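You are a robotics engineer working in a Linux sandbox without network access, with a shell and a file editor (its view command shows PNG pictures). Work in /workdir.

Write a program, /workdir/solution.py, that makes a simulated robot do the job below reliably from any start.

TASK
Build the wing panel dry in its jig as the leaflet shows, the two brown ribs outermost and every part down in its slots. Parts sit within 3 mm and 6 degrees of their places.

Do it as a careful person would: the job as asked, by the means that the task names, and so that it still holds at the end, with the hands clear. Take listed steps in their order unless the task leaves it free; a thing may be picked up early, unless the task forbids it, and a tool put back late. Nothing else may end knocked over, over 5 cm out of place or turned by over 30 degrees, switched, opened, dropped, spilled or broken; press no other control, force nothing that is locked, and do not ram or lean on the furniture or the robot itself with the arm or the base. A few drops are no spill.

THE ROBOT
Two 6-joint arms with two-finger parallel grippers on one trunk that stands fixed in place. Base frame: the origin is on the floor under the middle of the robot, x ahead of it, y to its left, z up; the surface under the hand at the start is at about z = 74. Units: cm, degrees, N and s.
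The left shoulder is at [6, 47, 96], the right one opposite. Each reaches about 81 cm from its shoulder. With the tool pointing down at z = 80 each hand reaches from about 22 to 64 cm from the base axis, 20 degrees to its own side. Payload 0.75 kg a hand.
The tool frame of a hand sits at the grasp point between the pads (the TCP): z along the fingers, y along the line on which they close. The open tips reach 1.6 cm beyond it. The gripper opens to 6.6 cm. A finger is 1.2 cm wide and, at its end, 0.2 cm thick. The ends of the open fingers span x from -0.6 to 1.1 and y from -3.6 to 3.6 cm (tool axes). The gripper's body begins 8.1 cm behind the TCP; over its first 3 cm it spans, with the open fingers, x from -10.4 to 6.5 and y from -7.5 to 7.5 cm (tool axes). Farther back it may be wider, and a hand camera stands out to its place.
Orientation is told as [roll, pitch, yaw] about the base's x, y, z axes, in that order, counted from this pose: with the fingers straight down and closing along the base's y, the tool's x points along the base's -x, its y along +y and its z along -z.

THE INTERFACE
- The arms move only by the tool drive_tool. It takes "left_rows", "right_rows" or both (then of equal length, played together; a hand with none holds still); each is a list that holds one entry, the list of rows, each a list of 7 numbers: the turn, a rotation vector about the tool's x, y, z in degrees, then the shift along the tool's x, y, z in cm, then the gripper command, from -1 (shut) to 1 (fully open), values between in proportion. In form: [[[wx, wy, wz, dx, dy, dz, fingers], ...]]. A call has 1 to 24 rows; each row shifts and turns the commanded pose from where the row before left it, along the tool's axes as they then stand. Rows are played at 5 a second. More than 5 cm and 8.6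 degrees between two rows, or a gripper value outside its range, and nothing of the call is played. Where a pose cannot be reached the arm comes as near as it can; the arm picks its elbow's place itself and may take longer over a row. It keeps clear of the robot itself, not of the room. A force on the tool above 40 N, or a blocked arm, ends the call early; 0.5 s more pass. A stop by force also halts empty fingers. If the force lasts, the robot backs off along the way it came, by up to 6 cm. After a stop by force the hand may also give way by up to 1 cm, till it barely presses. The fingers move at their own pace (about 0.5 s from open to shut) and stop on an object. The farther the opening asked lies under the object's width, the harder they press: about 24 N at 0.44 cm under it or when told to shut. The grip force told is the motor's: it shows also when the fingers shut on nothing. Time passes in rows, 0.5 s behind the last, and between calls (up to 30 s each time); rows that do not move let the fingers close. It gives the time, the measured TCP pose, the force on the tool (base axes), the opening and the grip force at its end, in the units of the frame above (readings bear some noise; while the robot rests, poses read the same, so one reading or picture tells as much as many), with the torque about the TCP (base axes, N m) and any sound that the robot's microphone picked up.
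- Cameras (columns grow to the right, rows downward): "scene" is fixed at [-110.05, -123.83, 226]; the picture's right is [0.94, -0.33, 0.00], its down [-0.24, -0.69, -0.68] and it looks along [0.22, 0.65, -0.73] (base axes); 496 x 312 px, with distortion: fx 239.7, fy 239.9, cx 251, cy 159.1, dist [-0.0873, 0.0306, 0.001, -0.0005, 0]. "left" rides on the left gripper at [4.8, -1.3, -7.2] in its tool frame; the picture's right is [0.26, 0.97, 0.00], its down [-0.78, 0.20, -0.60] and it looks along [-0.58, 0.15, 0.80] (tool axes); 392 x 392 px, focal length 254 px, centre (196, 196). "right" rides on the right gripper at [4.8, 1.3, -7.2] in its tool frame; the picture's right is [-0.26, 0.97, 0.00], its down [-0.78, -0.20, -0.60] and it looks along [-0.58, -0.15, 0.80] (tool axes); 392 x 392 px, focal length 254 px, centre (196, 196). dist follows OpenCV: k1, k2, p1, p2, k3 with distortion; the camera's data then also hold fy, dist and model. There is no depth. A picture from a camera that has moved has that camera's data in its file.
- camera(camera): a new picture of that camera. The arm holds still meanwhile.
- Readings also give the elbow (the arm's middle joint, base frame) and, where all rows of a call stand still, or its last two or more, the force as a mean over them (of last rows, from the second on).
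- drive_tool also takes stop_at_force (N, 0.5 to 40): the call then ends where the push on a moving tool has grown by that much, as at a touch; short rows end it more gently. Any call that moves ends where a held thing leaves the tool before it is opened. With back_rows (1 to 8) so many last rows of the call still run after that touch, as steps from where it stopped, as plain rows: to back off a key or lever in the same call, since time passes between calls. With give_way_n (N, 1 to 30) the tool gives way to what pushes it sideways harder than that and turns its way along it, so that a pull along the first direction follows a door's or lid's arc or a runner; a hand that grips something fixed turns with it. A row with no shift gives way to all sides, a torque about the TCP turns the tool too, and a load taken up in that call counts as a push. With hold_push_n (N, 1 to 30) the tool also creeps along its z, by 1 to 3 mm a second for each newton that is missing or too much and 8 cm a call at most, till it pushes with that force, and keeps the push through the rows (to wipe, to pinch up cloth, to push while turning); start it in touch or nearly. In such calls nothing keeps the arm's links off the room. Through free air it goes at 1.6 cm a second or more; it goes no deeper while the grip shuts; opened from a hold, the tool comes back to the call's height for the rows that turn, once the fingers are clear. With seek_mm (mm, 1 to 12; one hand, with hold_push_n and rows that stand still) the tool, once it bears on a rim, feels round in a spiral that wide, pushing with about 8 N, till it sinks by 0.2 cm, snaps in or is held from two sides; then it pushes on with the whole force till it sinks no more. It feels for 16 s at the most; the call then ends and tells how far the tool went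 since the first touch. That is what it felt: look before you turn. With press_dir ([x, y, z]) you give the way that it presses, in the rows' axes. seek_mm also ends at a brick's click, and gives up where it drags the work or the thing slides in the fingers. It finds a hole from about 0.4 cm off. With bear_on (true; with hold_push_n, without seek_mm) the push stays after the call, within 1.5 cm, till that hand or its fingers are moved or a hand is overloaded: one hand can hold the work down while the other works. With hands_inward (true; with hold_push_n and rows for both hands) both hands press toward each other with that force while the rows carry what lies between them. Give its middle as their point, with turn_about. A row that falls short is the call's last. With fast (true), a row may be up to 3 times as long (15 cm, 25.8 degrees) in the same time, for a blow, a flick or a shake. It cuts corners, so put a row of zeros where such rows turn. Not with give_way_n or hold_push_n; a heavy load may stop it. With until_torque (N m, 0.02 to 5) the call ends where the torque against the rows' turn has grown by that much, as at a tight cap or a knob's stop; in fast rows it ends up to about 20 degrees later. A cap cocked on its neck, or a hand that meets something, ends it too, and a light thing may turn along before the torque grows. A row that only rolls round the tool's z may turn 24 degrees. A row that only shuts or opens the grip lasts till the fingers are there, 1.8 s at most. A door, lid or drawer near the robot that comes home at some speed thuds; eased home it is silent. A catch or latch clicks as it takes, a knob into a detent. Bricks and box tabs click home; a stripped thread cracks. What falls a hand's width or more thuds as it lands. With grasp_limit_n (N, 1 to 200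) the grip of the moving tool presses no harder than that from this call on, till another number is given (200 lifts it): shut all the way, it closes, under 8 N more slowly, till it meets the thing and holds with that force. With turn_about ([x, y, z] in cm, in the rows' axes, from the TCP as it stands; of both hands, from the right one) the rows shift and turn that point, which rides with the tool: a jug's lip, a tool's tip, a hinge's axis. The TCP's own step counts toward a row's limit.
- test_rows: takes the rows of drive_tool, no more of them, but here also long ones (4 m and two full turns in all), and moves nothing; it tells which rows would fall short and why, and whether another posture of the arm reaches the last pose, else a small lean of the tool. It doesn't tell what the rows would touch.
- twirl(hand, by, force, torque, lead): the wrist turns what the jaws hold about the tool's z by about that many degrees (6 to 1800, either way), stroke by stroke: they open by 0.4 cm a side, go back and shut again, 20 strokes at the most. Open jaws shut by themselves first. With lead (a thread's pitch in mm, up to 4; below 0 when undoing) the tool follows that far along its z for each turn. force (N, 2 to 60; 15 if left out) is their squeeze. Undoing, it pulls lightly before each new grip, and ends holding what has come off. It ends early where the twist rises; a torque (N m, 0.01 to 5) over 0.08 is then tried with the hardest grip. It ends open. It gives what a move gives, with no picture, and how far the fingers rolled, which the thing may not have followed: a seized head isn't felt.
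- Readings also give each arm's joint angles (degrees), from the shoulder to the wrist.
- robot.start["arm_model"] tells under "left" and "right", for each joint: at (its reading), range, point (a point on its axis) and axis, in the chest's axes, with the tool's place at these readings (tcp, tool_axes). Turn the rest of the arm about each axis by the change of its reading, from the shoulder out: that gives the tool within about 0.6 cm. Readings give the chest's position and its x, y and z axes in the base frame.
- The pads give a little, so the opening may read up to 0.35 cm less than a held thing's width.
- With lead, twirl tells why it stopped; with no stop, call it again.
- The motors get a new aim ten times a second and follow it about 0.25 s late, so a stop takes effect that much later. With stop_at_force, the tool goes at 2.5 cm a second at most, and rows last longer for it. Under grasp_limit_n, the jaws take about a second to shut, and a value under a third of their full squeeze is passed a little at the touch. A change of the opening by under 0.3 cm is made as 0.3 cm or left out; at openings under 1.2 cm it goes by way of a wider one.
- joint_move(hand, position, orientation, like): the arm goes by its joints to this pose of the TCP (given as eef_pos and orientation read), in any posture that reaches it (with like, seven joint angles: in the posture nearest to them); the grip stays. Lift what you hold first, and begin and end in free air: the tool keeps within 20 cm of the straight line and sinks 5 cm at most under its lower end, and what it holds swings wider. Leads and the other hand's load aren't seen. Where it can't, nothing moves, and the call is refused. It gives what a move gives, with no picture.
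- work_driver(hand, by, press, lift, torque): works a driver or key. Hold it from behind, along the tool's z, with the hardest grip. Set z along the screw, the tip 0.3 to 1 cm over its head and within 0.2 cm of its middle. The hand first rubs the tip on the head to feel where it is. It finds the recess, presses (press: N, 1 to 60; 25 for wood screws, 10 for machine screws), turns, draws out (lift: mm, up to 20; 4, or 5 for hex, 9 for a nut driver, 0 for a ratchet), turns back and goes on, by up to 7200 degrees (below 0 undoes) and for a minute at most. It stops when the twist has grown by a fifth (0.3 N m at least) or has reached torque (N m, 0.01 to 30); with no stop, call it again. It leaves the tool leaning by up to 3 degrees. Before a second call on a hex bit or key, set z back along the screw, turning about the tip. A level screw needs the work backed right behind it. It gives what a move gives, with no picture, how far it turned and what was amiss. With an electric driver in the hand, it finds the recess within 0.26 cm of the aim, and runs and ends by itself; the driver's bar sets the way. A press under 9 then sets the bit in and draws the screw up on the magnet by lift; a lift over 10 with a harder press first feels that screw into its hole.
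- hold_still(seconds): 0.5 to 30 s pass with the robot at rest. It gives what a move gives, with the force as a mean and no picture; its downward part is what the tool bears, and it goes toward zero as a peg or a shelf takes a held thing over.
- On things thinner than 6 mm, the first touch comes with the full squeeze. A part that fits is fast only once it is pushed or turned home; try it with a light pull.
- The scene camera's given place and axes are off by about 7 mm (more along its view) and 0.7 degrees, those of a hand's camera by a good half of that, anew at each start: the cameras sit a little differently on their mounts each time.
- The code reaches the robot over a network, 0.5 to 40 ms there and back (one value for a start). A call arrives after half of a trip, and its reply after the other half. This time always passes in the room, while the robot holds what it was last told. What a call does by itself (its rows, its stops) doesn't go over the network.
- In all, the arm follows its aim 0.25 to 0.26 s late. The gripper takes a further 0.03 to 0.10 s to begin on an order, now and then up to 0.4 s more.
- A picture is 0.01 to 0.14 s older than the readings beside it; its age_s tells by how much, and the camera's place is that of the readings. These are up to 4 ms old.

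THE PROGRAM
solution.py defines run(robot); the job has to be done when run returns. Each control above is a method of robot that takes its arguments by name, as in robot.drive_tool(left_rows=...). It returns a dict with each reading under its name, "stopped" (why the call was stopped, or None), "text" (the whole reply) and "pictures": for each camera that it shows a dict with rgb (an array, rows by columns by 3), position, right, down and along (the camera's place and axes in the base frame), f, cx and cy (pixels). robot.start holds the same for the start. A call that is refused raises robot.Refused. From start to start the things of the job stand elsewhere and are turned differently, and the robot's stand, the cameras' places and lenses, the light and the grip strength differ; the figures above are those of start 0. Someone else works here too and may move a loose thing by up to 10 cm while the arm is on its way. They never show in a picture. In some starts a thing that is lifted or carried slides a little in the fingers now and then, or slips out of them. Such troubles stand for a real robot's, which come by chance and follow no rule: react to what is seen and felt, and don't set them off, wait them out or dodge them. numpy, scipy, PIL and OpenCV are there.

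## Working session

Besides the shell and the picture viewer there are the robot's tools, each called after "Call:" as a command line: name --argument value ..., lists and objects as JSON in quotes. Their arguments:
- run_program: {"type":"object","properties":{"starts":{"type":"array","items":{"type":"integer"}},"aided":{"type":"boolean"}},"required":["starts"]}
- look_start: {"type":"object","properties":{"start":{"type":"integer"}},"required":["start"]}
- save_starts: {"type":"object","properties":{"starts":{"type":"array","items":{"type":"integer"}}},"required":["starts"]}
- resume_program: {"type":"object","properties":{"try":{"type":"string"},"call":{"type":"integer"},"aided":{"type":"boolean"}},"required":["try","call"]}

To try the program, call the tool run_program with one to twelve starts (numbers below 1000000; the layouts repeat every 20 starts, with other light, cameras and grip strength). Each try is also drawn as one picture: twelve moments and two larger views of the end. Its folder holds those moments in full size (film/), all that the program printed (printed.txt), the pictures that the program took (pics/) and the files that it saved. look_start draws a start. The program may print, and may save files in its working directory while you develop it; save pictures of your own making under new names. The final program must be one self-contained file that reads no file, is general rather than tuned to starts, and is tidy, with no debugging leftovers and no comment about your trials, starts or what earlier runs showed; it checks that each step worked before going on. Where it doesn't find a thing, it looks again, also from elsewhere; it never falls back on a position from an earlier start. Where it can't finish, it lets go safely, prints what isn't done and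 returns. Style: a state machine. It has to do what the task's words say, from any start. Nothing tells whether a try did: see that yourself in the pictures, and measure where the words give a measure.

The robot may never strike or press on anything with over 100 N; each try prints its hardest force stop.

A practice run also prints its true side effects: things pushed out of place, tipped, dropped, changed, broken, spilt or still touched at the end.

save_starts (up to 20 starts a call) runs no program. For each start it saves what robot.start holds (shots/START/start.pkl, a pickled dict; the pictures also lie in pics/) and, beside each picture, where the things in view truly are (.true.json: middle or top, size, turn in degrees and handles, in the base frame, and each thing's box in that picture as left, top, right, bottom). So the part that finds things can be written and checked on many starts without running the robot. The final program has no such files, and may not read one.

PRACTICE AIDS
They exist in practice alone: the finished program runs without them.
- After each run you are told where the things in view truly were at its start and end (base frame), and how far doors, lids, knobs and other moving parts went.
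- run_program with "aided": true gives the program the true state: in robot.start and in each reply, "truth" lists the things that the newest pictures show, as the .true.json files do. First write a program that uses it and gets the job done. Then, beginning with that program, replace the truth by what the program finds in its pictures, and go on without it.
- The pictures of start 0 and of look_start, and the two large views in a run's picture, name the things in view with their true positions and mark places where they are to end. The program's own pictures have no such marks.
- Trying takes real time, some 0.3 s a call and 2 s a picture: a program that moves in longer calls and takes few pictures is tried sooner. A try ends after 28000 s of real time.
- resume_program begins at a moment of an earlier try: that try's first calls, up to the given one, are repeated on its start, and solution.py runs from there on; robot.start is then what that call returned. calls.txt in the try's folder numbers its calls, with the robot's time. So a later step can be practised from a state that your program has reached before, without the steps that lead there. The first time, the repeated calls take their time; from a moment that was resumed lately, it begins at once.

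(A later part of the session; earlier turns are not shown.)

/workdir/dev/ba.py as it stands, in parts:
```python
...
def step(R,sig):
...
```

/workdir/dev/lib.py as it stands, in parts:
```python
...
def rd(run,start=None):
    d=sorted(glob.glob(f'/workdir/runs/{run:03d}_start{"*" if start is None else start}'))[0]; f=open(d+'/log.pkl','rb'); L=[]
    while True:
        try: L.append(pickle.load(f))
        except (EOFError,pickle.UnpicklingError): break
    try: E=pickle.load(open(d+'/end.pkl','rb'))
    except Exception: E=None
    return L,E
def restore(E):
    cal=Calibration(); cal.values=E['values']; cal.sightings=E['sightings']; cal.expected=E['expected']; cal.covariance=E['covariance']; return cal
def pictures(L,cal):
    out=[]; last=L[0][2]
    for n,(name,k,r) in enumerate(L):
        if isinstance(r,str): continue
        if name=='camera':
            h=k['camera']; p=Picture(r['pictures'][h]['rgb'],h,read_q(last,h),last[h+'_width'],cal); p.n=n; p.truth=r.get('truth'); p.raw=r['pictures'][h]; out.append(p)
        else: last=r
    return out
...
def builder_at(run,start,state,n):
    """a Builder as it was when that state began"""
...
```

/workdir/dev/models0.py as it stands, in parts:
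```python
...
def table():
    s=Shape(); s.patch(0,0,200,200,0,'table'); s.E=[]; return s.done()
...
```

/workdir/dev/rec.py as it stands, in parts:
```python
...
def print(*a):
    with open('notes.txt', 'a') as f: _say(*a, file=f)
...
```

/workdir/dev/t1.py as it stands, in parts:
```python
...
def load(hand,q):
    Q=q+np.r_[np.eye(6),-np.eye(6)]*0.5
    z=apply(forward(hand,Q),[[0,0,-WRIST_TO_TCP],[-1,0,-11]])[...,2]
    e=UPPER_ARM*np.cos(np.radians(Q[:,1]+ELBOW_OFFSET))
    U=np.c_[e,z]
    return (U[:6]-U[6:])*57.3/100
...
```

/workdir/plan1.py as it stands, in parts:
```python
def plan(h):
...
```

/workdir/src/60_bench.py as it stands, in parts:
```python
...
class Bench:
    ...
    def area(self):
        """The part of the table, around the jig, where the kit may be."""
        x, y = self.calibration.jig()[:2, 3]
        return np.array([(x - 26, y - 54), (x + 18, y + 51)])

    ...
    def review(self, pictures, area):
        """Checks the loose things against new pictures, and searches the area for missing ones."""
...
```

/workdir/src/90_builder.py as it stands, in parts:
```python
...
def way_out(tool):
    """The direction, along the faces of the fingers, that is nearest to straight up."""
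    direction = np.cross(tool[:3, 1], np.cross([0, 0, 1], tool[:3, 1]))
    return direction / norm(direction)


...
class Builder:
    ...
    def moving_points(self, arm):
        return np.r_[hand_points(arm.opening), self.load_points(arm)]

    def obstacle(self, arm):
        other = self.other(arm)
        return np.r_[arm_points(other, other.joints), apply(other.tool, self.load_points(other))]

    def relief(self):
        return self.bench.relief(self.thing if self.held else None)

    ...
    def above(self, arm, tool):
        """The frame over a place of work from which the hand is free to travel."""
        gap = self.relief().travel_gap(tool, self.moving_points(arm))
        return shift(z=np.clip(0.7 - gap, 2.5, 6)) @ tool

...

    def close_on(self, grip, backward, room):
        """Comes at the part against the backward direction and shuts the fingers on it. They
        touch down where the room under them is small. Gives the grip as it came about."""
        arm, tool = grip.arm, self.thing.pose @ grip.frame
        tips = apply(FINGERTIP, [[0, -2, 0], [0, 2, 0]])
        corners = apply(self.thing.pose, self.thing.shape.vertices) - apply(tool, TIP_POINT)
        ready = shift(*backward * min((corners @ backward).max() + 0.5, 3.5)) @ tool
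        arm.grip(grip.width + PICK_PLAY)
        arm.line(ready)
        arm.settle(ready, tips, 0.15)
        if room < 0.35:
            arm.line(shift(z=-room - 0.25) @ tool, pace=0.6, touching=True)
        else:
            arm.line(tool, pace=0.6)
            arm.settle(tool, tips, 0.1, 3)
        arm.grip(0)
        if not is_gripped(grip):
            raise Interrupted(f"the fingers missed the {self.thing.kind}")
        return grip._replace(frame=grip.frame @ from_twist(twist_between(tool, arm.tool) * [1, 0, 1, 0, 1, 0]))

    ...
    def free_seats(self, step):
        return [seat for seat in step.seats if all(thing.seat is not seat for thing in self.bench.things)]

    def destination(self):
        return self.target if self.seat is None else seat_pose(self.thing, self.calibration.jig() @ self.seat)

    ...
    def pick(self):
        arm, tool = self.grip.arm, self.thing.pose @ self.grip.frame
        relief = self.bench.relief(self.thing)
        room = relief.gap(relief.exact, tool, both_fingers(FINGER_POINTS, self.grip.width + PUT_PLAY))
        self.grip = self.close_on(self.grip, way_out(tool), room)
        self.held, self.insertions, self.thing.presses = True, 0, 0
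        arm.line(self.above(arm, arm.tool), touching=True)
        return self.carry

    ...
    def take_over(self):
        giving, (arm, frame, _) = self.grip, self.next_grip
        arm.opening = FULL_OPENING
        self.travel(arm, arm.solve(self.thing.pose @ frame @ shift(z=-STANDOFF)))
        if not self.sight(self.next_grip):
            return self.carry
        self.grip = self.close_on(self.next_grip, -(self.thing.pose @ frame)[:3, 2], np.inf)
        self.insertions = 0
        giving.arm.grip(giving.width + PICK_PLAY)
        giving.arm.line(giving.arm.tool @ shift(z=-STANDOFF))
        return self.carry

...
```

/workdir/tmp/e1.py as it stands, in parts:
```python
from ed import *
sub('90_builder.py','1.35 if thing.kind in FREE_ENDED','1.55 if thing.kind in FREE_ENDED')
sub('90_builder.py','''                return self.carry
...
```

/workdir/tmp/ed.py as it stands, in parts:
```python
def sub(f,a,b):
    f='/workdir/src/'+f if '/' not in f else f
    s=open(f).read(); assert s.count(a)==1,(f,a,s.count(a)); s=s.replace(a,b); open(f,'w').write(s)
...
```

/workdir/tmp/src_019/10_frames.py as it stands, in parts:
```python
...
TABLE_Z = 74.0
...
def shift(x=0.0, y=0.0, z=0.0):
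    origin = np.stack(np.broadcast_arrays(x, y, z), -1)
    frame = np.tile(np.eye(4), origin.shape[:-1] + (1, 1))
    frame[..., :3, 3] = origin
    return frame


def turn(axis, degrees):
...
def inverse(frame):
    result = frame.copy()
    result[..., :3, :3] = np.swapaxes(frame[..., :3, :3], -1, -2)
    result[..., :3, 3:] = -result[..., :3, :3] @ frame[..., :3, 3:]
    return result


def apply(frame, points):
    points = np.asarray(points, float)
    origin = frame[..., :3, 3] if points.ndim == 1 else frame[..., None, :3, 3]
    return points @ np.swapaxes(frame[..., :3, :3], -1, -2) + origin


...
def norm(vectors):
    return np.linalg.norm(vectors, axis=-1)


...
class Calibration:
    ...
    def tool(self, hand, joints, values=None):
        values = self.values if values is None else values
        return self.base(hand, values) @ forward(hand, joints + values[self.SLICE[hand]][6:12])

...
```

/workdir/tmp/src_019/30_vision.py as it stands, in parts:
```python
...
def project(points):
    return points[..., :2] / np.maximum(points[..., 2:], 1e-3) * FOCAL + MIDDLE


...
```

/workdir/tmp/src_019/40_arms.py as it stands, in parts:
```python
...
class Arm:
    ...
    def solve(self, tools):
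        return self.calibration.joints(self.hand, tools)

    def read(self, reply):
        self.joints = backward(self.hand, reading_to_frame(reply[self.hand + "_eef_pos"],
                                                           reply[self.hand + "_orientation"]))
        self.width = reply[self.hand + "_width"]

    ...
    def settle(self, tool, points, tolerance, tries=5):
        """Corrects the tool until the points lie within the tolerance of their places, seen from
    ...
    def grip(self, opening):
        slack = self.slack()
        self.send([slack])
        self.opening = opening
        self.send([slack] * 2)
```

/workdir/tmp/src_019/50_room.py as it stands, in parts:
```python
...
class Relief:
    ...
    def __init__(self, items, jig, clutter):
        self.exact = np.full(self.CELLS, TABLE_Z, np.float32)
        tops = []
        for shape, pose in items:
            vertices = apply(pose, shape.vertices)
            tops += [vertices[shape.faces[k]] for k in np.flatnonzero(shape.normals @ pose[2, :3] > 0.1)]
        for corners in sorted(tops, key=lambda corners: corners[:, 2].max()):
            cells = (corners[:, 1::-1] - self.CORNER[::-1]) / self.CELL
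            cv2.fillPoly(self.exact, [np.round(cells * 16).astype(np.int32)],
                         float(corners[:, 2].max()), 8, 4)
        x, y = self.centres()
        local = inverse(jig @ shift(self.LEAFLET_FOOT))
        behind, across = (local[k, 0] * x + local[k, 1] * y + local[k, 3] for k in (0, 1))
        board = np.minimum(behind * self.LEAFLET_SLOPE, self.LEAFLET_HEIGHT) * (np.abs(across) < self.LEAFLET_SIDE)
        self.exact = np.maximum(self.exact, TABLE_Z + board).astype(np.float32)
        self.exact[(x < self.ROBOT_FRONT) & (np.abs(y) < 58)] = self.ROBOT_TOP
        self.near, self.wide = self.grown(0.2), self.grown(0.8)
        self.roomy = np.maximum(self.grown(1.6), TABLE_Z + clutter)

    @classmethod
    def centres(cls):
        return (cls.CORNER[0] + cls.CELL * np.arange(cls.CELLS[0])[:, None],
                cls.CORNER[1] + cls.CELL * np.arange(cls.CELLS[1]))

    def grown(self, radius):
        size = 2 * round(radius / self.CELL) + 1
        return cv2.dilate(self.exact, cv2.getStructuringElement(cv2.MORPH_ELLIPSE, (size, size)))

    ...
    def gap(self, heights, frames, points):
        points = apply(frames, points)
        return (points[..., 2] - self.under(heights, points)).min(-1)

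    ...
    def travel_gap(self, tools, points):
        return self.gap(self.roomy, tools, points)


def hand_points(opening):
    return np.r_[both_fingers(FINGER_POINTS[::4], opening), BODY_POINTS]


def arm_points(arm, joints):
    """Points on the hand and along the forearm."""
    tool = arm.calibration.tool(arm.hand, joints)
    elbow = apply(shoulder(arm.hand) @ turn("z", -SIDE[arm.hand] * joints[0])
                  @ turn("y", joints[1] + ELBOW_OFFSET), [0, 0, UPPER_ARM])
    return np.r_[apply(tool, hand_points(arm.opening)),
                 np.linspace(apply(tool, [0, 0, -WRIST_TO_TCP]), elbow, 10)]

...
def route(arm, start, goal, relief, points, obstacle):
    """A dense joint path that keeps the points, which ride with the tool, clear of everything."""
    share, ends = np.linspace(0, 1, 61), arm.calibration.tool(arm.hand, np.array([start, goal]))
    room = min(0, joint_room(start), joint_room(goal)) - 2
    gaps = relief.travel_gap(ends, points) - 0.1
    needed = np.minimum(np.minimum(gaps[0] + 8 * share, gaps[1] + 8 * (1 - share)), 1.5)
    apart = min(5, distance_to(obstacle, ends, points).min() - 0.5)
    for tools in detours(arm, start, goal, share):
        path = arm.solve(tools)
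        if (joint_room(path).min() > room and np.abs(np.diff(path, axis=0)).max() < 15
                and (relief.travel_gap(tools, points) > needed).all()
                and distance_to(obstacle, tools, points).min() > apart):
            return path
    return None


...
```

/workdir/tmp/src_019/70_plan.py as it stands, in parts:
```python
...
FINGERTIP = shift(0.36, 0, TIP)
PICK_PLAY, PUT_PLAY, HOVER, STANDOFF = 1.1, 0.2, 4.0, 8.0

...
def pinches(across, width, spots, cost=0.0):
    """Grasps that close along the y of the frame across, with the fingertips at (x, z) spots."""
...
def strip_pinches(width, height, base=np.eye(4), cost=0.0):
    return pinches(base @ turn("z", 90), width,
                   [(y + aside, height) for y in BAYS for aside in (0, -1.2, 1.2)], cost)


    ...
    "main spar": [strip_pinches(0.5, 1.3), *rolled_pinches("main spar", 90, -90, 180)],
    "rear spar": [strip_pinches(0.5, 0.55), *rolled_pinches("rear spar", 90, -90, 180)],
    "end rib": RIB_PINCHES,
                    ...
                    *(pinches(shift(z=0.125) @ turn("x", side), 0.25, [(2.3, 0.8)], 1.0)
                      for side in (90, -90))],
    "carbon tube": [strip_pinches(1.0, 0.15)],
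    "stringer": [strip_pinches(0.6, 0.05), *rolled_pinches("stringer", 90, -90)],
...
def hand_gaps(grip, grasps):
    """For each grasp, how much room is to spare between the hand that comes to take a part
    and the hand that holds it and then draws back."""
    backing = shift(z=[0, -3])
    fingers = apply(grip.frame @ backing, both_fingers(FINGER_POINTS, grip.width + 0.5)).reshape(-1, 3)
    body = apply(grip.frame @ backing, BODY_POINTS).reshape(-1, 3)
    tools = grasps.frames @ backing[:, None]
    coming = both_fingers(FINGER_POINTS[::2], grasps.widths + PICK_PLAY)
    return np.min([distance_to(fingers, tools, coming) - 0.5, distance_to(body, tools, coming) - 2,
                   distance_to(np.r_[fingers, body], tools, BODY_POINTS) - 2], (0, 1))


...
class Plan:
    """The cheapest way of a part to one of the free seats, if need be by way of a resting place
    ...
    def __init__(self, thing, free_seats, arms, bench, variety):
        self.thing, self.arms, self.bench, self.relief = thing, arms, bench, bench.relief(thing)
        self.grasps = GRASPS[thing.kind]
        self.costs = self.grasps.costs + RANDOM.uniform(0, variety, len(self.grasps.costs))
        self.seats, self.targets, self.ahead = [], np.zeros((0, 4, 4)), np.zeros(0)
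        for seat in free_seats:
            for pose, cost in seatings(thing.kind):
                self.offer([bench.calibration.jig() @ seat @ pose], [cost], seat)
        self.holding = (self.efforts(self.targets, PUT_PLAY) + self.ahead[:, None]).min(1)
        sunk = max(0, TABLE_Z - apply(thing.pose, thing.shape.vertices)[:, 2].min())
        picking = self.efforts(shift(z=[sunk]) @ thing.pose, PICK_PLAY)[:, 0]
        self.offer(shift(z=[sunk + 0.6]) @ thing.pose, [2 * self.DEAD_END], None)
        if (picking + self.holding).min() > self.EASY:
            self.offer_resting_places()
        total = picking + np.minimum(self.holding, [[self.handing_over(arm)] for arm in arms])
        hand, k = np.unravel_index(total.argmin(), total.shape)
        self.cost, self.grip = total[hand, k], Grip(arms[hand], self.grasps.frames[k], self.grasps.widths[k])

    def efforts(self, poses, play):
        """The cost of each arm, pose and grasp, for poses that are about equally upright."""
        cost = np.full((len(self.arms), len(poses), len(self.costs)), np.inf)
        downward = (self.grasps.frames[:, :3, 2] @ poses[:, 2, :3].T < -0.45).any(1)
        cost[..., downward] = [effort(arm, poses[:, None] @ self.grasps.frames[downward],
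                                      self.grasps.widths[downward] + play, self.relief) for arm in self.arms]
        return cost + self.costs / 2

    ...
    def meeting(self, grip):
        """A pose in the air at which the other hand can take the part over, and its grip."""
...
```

```bash
cd /workdir && cat > tmp/a60.py <<'E'
exec(open('/workdir/dev/lib.py').read())
for st,rngs in ((60,((240,250),(262,270),(285,296))),(65,((250,260),)),(66,((205,215),)),(67,((440,450),))):
  L,E=rd(19,st); print(st)
  for a,b in rngs:
    for n in range(a,b):
        nm,k,r=L[n]
        if isinstance(r,dict) and nm!='camera': print(n,nm,list(k)[0],r['left_width'],r['right_width'],r['left_finger_force'],r['right_finger_force'],r['left_wrist_force'],r['right_wrist_force'],r['stopped'])
    print()
E
python3 tmp/a60.py
```

```text
60
240 drive_tool right_rows 2.88 1.73 33.1 0.1 [-0.2, 0.0, 1.9] [0.9, 2.2, 0.4] None
241 drive_tool right_rows 2.88 1.73 32.9 0.1 [-0.9, 0.3, 1.6] [-2.7, -4.8, 2.2] None
242 drive_tool right_rows 2.88 1.73 33.4 0.0 [1.1, 2.8, -2.8] [-4.6, -8.7, 6.3] None
243 drive_tool right_rows 2.88 1.73 33.3 0.7 [1.0, 2.8, -2.9] [-0.5, 0.1, 5.4] None
244 drive_tool right_rows 2.88 1.74 32.5 1.2 [0.3, 2.2, -2.6] [-3.2, -6.6, 4.9] None
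245 drive_tool right_rows 2.88 1.73 33.0 0.1 [2.5, 3.7, -2.7] [-1.4, -1.6, 5.6] None
246 drive_tool right_rows 2.88 1.74 33.4 0.9 [0.4, 2.4, -1.9] [-0.3, -0.9, 1.3] None
247 drive_tool right_rows 2.88 0.0 33.3 24.7 [1.4, 1.7, -0.6] [0.5, 1.7, 0.4] None
248 drive_tool right_rows 2.88 0.0 32.9 24.6 [-0.1, 1.5, -0.2] [0.1, 1.4, 0.2] None
249 drive_tool right_rows 2.88 1.27 33.0 0.2 [1.2, 1.9, -0.6] [-1.0, 0.0, -0.2] None

262 drive_tool right_rows 2.86 1.66 32.7 0.1 [2.2, -0.7, -2.4] [-2.1, -6.5, 0.5] None
263 drive_tool right_rows 2.86 1.6 33.2 0.1 [3.5, 11.4, -9.9] [-4.2, -16.8, 13.8] None
264 drive_tool right_rows 2.86 1.62 32.7 0.1 [3.4, 9.7, -11.7] [0.6, -6.5, 13.5] None
265 drive_tool right_rows 2.86 1.65 33.0 0.1 [1.7, 9.3, -10.6] [-2.2, -11.1, 12.3] None
266 drive_tool right_rows 2.86 1.65 33.6 0.1 [2.2, 10.0, -9.8] [-3.5, -14.2, 11.7] None
267 drive_tool right_rows 2.86 1.62 33.5 0.1 [3.3, 8.3, -7.7] [-1.1, -5.0, 5.0] None
268 drive_tool right_rows 2.86 0.0 33.4 24.4 [1.3, 3.6, -5.4] [1.0, 0.4, 2.9] None
269 drive_tool right_rows 2.86 0.0 33.4 24.2 [0.4, 4.2, -4.1] [-0.6, -2.1, 1.6] None

285 drive_tool right_rows 2.86 1.74 33.1 0.0 [-3.2, 1.5, 2.1] [4.5, 6.5, -2.7] None
286 drive_tool right_rows 2.86 1.74 33.0 0.0 [-3.1, 2.4, 1.1] [-2.7, -3.4, -1.2] None
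287 drive_tool right_rows 2.86 1.73 33.6 0.0 [0.4, 3.1, -1.0] [-5.2, -7.5, 4.1] None
288 drive_tool right_rows 2.86 1.73 33.1 0.0 [1.3, 2.2, -0.7] [-2.8, -1.3, 0.4] None
289 drive_tool right_rows 2.86 1.73 33.1 0.1 [0.5, 0.6, 0.5] [-3.7, -2.1, -0.3] None
290 drive_tool right_rows 2.86 1.73 33.1 0.1 [1.1, 1.6, -1.2] [-3.8, -1.1, -0.2] None
291 drive_tool right_rows 2.86 1.73 33.0 0.1 [0.3, 1.9, 0.0] [2.0, 4.7, 0.7] None
292 drive_tool right_rows 2.86 0.54 32.8 32.8 [-0.9, 0.1, -0.3] [0.6, 3.4, 0.8] None
293 drive_tool left_rows 2.86 0.54 33.0 32.6 [4.8, -2.9, -3.1] [0.6, 3.7, 0.1] None
294 drive_tool left_rows 4.05 0.53 0.1 32.6 [4.8, -2.0, -2.3] [0.2, 4.0, 0.6] None
295 drive_tool left_rows 4.06 0.53 0.0 33.3 [-1.1, 0.1, -4.1] [0.4, 2.9, -0.5] None

65
250 drive_tool right_rows 2.9 6.59 27.0 0.0 [0.2, -0.7, 1.3] [0.4, 0.2, -0.6] None
251 drive_tool right_rows 2.9 1.71 27.2 0.0 [0.1, 0.4, 1.5] [2.3, 3.0, -1.0] None
252 drive_tool right_rows 2.9 1.71 26.9 0.0 [-0.1, 0.3, 0.5] [-3.4, -5.1, 3.2] None
253 drive_tool right_rows 2.9 1.71 27.0 0.1 [-0.5, 0.1, 0.8] [-3.9, -5.3, 2.1] None
254 drive_tool right_rows 2.9 1.71 26.8 0.0 [-1.2, 0.7, 0.8] [2.3, 2.5, -0.6] None
255 drive_tool right_rows 2.9 1.71 27.7 0.1 [-0.4, -0.2, 1.0] [0.5, 0.6, -0.2] None
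256 drive_tool right_rows 2.9 0.49 27.0 27.4 [-0.5, 0.4, 1.7] [-0.6, 1.0, 0.0] None
257 drive_tool left_rows 2.9 0.49 26.6 27.4 [-0.3, 0.5, -2.9] [-0.3, 0.8, 1.2] None
258 drive_tool left_rows 4.0 0.49 0.1 27.1 [1.9, -0.9, -1.4] [-0.6, -0.8, 0.1] None
259 drive_tool left_rows 4.0 0.49 0.0 26.7 [4.2, -3.8, -2.2] [0.0, 0.2, 0.5] None

66
205 drive_tool left_rows 1.71 2.86 0.1 21.6 [-3.9, 7.3, 1.0] [-1.6, -1.1, -0.1] None
206 drive_tool left_rows 1.71 2.86 0.1 21.8 [-5.3, 8.5, 0.5] [-0.9, -1.0, 0.2] None
207 drive_tool left_rows 1.71 2.86 0.1 22.1 [5.4, -7.2, -2.0] [-0.2, -1.1, 0.5] None
208 drive_tool left_rows 1.71 2.86 0.0 21.4 [5.4, -8.9, -1.3] [-0.8, -0.8, 0.3] None
209 drive_tool left_rows 1.71 2.86 0.0 21.3 [5.8, -8.9, -1.3] [-0.3, 0.2, 1.4] None
210 drive_tool left_rows 1.71 2.86 0.0 22.4 [1.7, -2.2, -0.9] [-0.3, -0.5, -1.2] None
211 drive_tool left_rows 0.52 2.86 21.8 22.1 [2.8, -2.4, 0.1] [-1.6, 0.6, 1.3] None
212 drive_tool right_rows 0.52 2.86 22.1 22.1 [0.4, -2.9, 0.2] [4.7, 1.2, 0.1] None
213 drive_tool right_rows 0.52 4.07 21.7 0.0 [2.0, -2.1, 0.4] [3.2, 0.2, -1.2] None
214 drive_tool right_rows 0.52 4.07 22.3 0.1 [1.1, -1.5, 0.3] [5.7, 2.7, -2.2] None

67
440 drive_tool right_rows 2.88 6.61 32.9 0.0 [-0.2, 0.5, 0.4] [-1.1, -0.5, -0.1] None
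441 drive_tool right_rows 2.88 1.68 32.8 0.1 [0.5, 0.5, 1.2] [-2.0, -3.1, -2.0] None
442 drive_tool right_rows 2.88 1.68 33.7 0.0 [-0.1, 1.1, 1.3] [0.3, -0.8, 1.5] None
443 drive_tool right_rows 2.88 1.68 32.9 0.0 [-0.5, 0.7, 0.8] [-2.9, -6.3, 0.1] None
444 drive_tool right_rows 2.88 1.68 32.8 0.1 [-0.7, 0.2, 1.0] [2.4, 2.4, 0.0] None
445 drive_tool right_rows 2.88 1.68 33.4 0.0 [-0.7, 0.7, 1.3] [-0.6, -1.3, -0.7] None
446 drive_tool right_rows 2.88 0.53 32.9 32.5 [-0.5, 0.9, 1.7] [-0.2, -0.6, -0.9] None
447 drive_tool left_rows 2.88 0.53 33.0 32.9 [0.4, -0.7, -1.2] [-0.1, -0.6, -0.4] None
448 drive_tool left_rows 3.98 0.5 0.0 33.1 [1.9, -0.4, -2.0] [-0.7, 0.0, -0.9] None
449 drive_tool left_rows 3.98 0.5 0.1 33.0 [0.0, 0.0, -2.7] [0.5, -0.2, 0.5] None
```

```bash
cd /workdir && cat dev/t_plan.py dev/par; cat tmp/ed.py; cat dev/rec.py; cat mk
```

```text
from lib import *
class FakeArm:
    def __init__(s,hand,cal): s.hand=hand; s.calibration=cal
    def solve(s,t): return s.calibration.joints(s.hand,t)
for k in map(int,sys.argv[1:]):
    L,E=survey_run(k); cal=restore(E); b=Bench(cal); t=time.time(); arms=[FakeArm(h,cal) for h in HANDS]
    b.things=[Thing(a,c) for a,c in pickle.load(open(f'tmp/things{k}.pkl','rb'))]; b.bare=np.load(f'tmp/bare{k}.npy'); out=[]
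    for step in STEPS:
        free=list(step.seats); out.append('| '+step.kind[:4])
        while free:
            loose=[x for x in b.things if x.kind==step.kind and x.seat is None]
            if not loose: out.append('MISSING'); break
            th=min(loose,key=lambda x:x.middle[1])
            for _ in range(4):
                p=Plan(th,free,arms,b,0)
                if not np.isfinite(p.cost): out.append('NOPLAN'); seat=free[0]; th.pose=cal.jig()@seat; break
                G=p.grip; T,seat=p.destination(G,True)
                if T is None: out.append('HANDOVER'); G=p.meeting(G)[1]; T,seat=p.destination(G,True)
                th.pose=T; roll=np.degrees(np.arcsin(T[2,0]))
                out.append(f"{G.arm.hand[0]}{p.cost:.0f}"+('>' if seat is None else '')+(f'roll{roll:.0f}' if abs(roll)>2 else '')+(f'g{abs(np.degrees(np.arcsin(G.frame[0,2]))):.0f}' +f'y{(G.frame@FINGERTIP)[1,3]:.0f}z{T[2,3]:.1f}' if step.kind=='trailing edge' else ''))
                if seat is not None: break
            else: out.append('LOOP'); seat=free[0]
            th.seat=seat; free=[s for s in free if s is not seat]
    print(k,cal.jig()[:2,3].round(),' '.join(out).replace('> ','>'),round(time.time()-t))
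#!/bin/sh
# dev/par script [starts...]: two processes
s=$1; shift; cd /workdir
[ $# -eq 0 ] && set -- 0 1 2 3 4 5 6 7 8 9 10 11 12 13 14 15 16 17 18 19
a=""; b=""; i=0; for k in "$@"; do if [ $((i%2)) -eq 0 ]; then a="$a $k"; else b="$b $k"; fi; i=$((i+1)); done
export OMP_NUM_THREADS=1 OPENBLAS_NUM_THREADS=1
python3 -u $s $a > tmp/o1 2>&1 & python3 -u $s $b > tmp/o2 2>&1; wait; cat tmp/o1 tmp/o2 | sed 's/array//g; s/np.float64//g; s/np.int64//g'
def sub(f,a,b):
    f='/workdir/src/'+f if '/' not in f else f
    s=open(f).read(); assert s.count(a)==1,(f,a,s.count(a)); s=s.replace(a,b); open(f,'w').write(s)
def between(f,a,b,new):
    f='/workdir/src/'+f if '/' not in f else f
    s=open(f).read(); assert s.count(a)==1,(f,a,s.count(a)); i=s.index(a); j=s.index(b,i+1); open(f,'w').write(s[:i]+new+s[j:])


# ---- development only
import pickle as _pickle, time as _time, traceback as _tb
_say = print
def print(*a):
    with open('notes.txt', 'a') as f: _say(*a, file=f)
class _Recorder:
    def __init__(s, robot):
        s.r = robot; s.start = robot.start; s.Refused = robot.Refused; s.n = 0; s.clock = 0
        s.f = open('log.pkl', 'wb'); _pickle.dump(('start', {}, robot.start), s.f)
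    def __getattr__(s, name):
        def call(**k):
            try: r = getattr(s.r, name)(**k)
            except s.Refused as e:
                _pickle.dump((name, k, str(e)), s.f); print('REFUSED', name, e); raise
            s.n += 1; s.clock = r.get('clock', s.clock)
            _pickle.dump((name, k, r), s.f); s.f.flush()
            if r.get('stopped'): print('  STOPPED', s.n, r['stopped'])
            return r
        return call
_plain_run = run
def run(robot):
    rec = _Recorder(robot); b = Builder(rec); np.set_printoptions(suppress=True, precision=2, linewidth=200)
    if 'watch' in globals(): watch(b, rec)
    try: b.run()
    except Exception: print(_tb.format_exc()); _say(_tb.format_exc()[-700:])
    _say('seated', sum(t.seat is not None for t in b.bench.things), 'troubles', open('notes.txt').read().count('TROUBLE'), b.reason, 'calls', rec.n, 'clock', rec.clock, 'cpu', round(_time.process_time()))
    _pickle.dump(dict(values=b.calibration.values, sightings=b.calibration.sightings, expected=b.calibration.expected, covariance=b.calibration.covariance,
                      things=[(t.kind, t.pose) for t in b.bench.things], bare=b.bench.bare.astype(np.float16)), open('end.pkl', 'wb'))
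#!/bin/sh
# ./mk dev|final
cd /workdir
if [ "$1" = final ]; then cat src/*.py > solution.py; else cat src/*.py dev/rec.py dev/watch.py $2 > solution.py; fi
python3 -m py_compile solution.py && wc -l solution.py
```

```bash
cd /workdir && cat > tmp/v.py <<'E'
exec(open('/workdir/dev/lib.py').read())
L,E=rd(19,71); cal=restore(E); P=[p for p in pictures(L,cal) if 196<p.n<260]
c=np.array([45.05,8.75,74.6]); out=[]
for p in P:
    s=apply(inverse(p.camera),c); u=project(s)
    if (np.abs(u-195)<150).all(): out.append((norm(s),p,u))
out.sort(key=lambda t:t[0]); ims=[]
for d,p,u in out[:4]:
    x,y=np.clip(u-90,0,212).astype(int); ims.append(cv2.resize((255*(p.rgb[y:y+180,x:x+180,::-1]/255)**0.7).astype(np.uint8),None,fx=2.5,fy=2.5,interpolation=cv2.INTER_CUBIC))
cv2.imwrite('tmp/v.png',np.vstack([np.hstack(ims[:2]),np.hstack(ims[2:4])]))
E
python3 tmp/v.py
```

```text
(no output)
```

View /workdir/tmp/v.png

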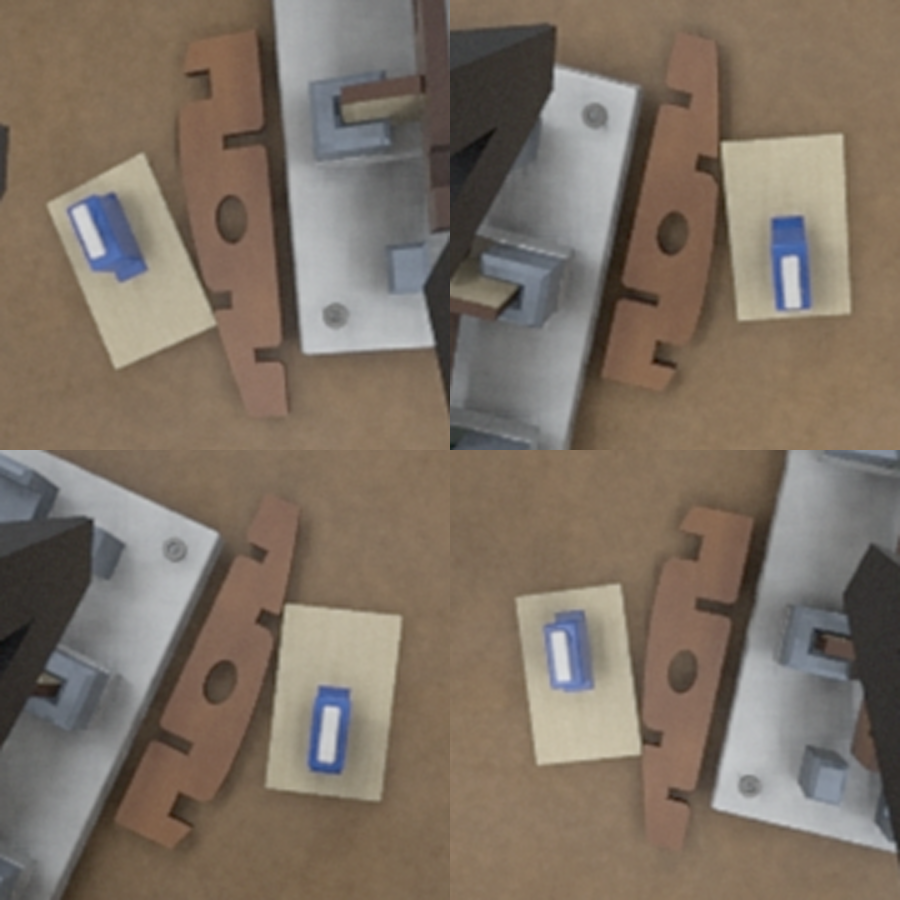

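```bash
cd /workdir/tmp && cat > e20.py <<'E'
from ed import *
sub('50_room.py','''        x, y = self.centres()
        local = inverse(jig @ shift(self.LEAFLET_FOOT))''','''        self.over_table = np.maximum(self.grown(1.6), TABLE_Z + clutter)
        x, y = self.centres()
        local = inverse(jig @ shift(self.LEAFLET_FOOT))''')
sub('50_room.py','''        self.roomy = np.maximum(self.grown(1.6), TABLE_Z + clutter)

    @classmethod''','''        self.roomy = np.maximum(self.grown(1.6), self.over_table)

    @classmethod''')
sub('50_room.py','''        return self.gap(self.roomy, tools, points)

''','''        return self.gap(self.roomy, tools, points)

    def is_free(self, tools, points):
        """Whether a way keeps clear of everything. It may start and end close to something, but
        being close to the leaflet or the trunk does not let it come closer to the table."""
        share = np.linspace(0, 1, len(tools))
        for heights in (self.over_table, self.roomy):
            gaps = self.gap(heights, tools, points)
            first, last = (gap - 0.1 + (8 - 3 * min(gap, 0)) * share for gap in gaps[[0, -1]])
            if (gaps < np.minimum(np.minimum(first, last[::-1]), 1.5)).any():
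                return False
        return True

''')
sub('50_room.py','''    gaps = relief.travel_gap(ends, points) - 0.1
    needed = np.minimum(np.minimum(gaps[0] + 8 * share, gaps[1] + 8 * (1 - share)), 1.5)
''','')
sub('50_room.py','''                and (relief.travel_gap(tools, points) > needed).all()
                and distance_to''','''                and relief.is_free(tools, points) and distance_to''')

sub('70_plan.py','PICK_PLAY, PUT_PLAY, HOVER, STANDOFF = 1.1, 0.2, 4.0, 8.0','''PUT_PLAY, TIGHT_PLAY, PICK_PLAY, HANDOVER_PLAY = 0.2, 0.4, 1.1, 1.9
HOVER, STANDOFF = 4.0, 8.0''')
sub('70_plan.py','''    "rear spar": [strip_pinches(0.5, 0.55), *rolled''','''    "rear spar": [strip_pinches(0.5, 0.55), strip_pinches(0.5, 1.1, cost=6.0),
                  *rolled''')
sub('70_plan.py','''                      for side in (90, -90))],
    "carbon tube"''','''                      for side in (90, -90)),
                    pinches(turn("x", 180), 4.2, [(-1.0, -0.8), (1.0, -0.8)], 1.0)],
    "carbon tube"''')
sub('70_plan.py','grasps.widths + PICK_PLAY)\n    return np.min','grasps.widths + HANDOVER_PLAY)\n    return np.min')
sub('70_plan.py','''        picking = self.efforts(shift(z=[sunk]) @ thing.pose, PICK_PLAY)[:, 0]
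''','''        for self.play in (PICK_PLAY, TIGHT_PLAY):
            picking = self.efforts(shift(z=[sunk]) @ thing.pose, self.play)[:, 0]
            if np.isfinite(picking).any():
                break
''')
sub('90_builder.py','def close_on(self, grip, backward, room):','def close_on(self, grip, play, backward, room):')
sub('90_builder.py','''        arm.grip(grip.width + PICK_PLAY)
        arm.line(ready)
        arm.settle(ready, tips, 0.15)''','''        arm.grip(grip.width + play)
        arm.line(ready)
        arm.settle(ready, tips, min(0.15, play / 5))''')
sub('90_builder.py','self.close_on(self.grip, way_out(tool), room)','self.close_on(self.grip, self.plan.play, way_out(tool), room)')
sub('90_builder.py','self.close_on(self.next_grip, -(self','self.close_on(self.next_grip, HANDOVER_PLAY, -(self')
E
python3 e20.py && cd .. && cat > tmp/t20.py <<'E'
exec(open('/workdir/dev/lib.py').read())
B=builder_at(19,71,'carry',190); arm=B.grip.arm
L,E=rd(19,71); S=pickle.load(open('/workdir/runs/019_start71/snaps.pkl','rb')); s=[s for s in S if s['n']==192][0]
goal=arm.solve(B.above(arm,s['target']@B.grip.frame)); rel=B.relief(); t=time.time()
path=route(arm,arm.joints,goal,rel,B.moving_points(arm),B.obstacle(arm)); print(time.time()-t)
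T=B.calibration.tool(arm.hand,path)
print(rel.gap(rel.over_table,T,B.moving_points(arm))[::3]); print(rel.travel_gap(T,B.moving_points(arm))[::3])
for st,n in ((61,700),(63,126),(64,197),(71,211)):
    B=builder_at(19,st,'survey',n); S=pickle.load(open(f'/workdir/runs/019_start{st}/snaps.pkl','rb'))
    L,E=rd(19,st); kind=B.step.kind
    j=[i for i,s in enumerate(S) if s['n']==n][-1]
    import re
    line=[l for l in open(f'/workdir/runs/019_start{st}/notes.txt').read().split(f'[{n}] survey')[1].split('\n') if 'found' in l][0]; print(st,line)
    P=[p for p in pictures(L,B.calibration) if n<p.n<=S[j+1]['n']]
    B.bench.review(P,B.areas[0] if B.areas else B.bench.area())
    th=[t for t in B.bench.things if t.kind==kind and t.seat is None][-1]; t=time.time()
    p=Plan(th,B.free_seats(B.step),list(B.arms.values()),B.bench,0); print(th.middle,p.cost,p.play,p.grip.arm.hand,p.grip.width,(p.grip.frame@FINGERTIP)[:3,3],(th.pose@p.grip.frame)[:3,2],time.time()-t)
    if np.isfinite(p.cost):
        T,seat=p.destination(p.grip,True); print('  dest',None if T is None else T[:3,3],seat is not None)
        if T is None:
            pose,g=p.meeting(p.grip); print('  meet',pose[:3,3],g.width,(g.frame@FINGERTIP)[:3,3],(pose@g.frame)[:3,2],(pose@p.grip.frame)[:3,2])
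E
python3 tmp/t20.py
```

```text
0.03481173515319824
[2.96 4.64 4.97 4.9  4.57 4.11 3.59 3.1  2.7  2.44 2.32 2.32 2.46 2.72 3.05 3.36 3.59 3.64 3.41 2.74 0.7 ]
[-11.47  -5.55  -0.6    3.93   4.57   4.11   3.59   3.1    2.7    2.44   2.32   2.32   2.46   2.72   3.05   3.36   3.59   3.64   3.41   2.74   0.7 ]
61    found servo mount [ 37.04 -10.32  75.03] up [-0.59  0.   -0.81] heading 96
[ 37.04 -10.32  75.03] 19.997137256998506 1.1 right 4.2 [-1.    0.    0.72] [-0.05  0.41 -0.91] 1.2658185958862305
  dest None False
  meet [47.71 -4.73 93.58] 2.34 [-1.   0.   1.3] [-0.02 -1.   -0.09] [ 0.01  0.99 -0.12]
63    found rear spar [ 58.14 -12.32  76.08] up [0.02 0.01 1.  ] heading 0
[ 58.14 -12.33  76.08] 7.770395931516497 1.1 right 0.5 [-0.   -6.3   1.18] [ 0.02  0.22 -0.98] 3.479618549346924
  dest [ 59.91 -13.25  76.15] True
64    found end rib [55.53 31.61 76.03] up [ 0. -0.  1.] heading -0
[55.52 31.61 76.02] 7.715679990300826 0.4 left 0.6 [1.35 0.   1.68] [-0.2  -0.   -0.98] 1.1938426494598389
  dest [34.   -6.   74.59] False
71    found end rib [45.07  8.73 74.19] up [ 0.    1.   -0.05] heading -1
[45.07  8.73 74.19] 15.644735775474258 0.4 left 2.94 [-1.3  -0.25  1.47] [-0.   -0.05 -1.  ] 1.058452844619751
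  dest None False
  meet [35.94  1.93 83.78] 0.6 [1.35 0.   1.16] [-0.07  0.59 -0.8 ] [-0.32 -0.78 -0.54]
```

```bash
cd /workdir && rm -rf tmp/src_020 && cp -r src tmp/src_020 && ./mk dev && df -h . | tail -1 && du -sh runs
```

```text
2391 solution.py
/dev/vda        252G  7.1G   75G   9% /
4.8G	runs
```

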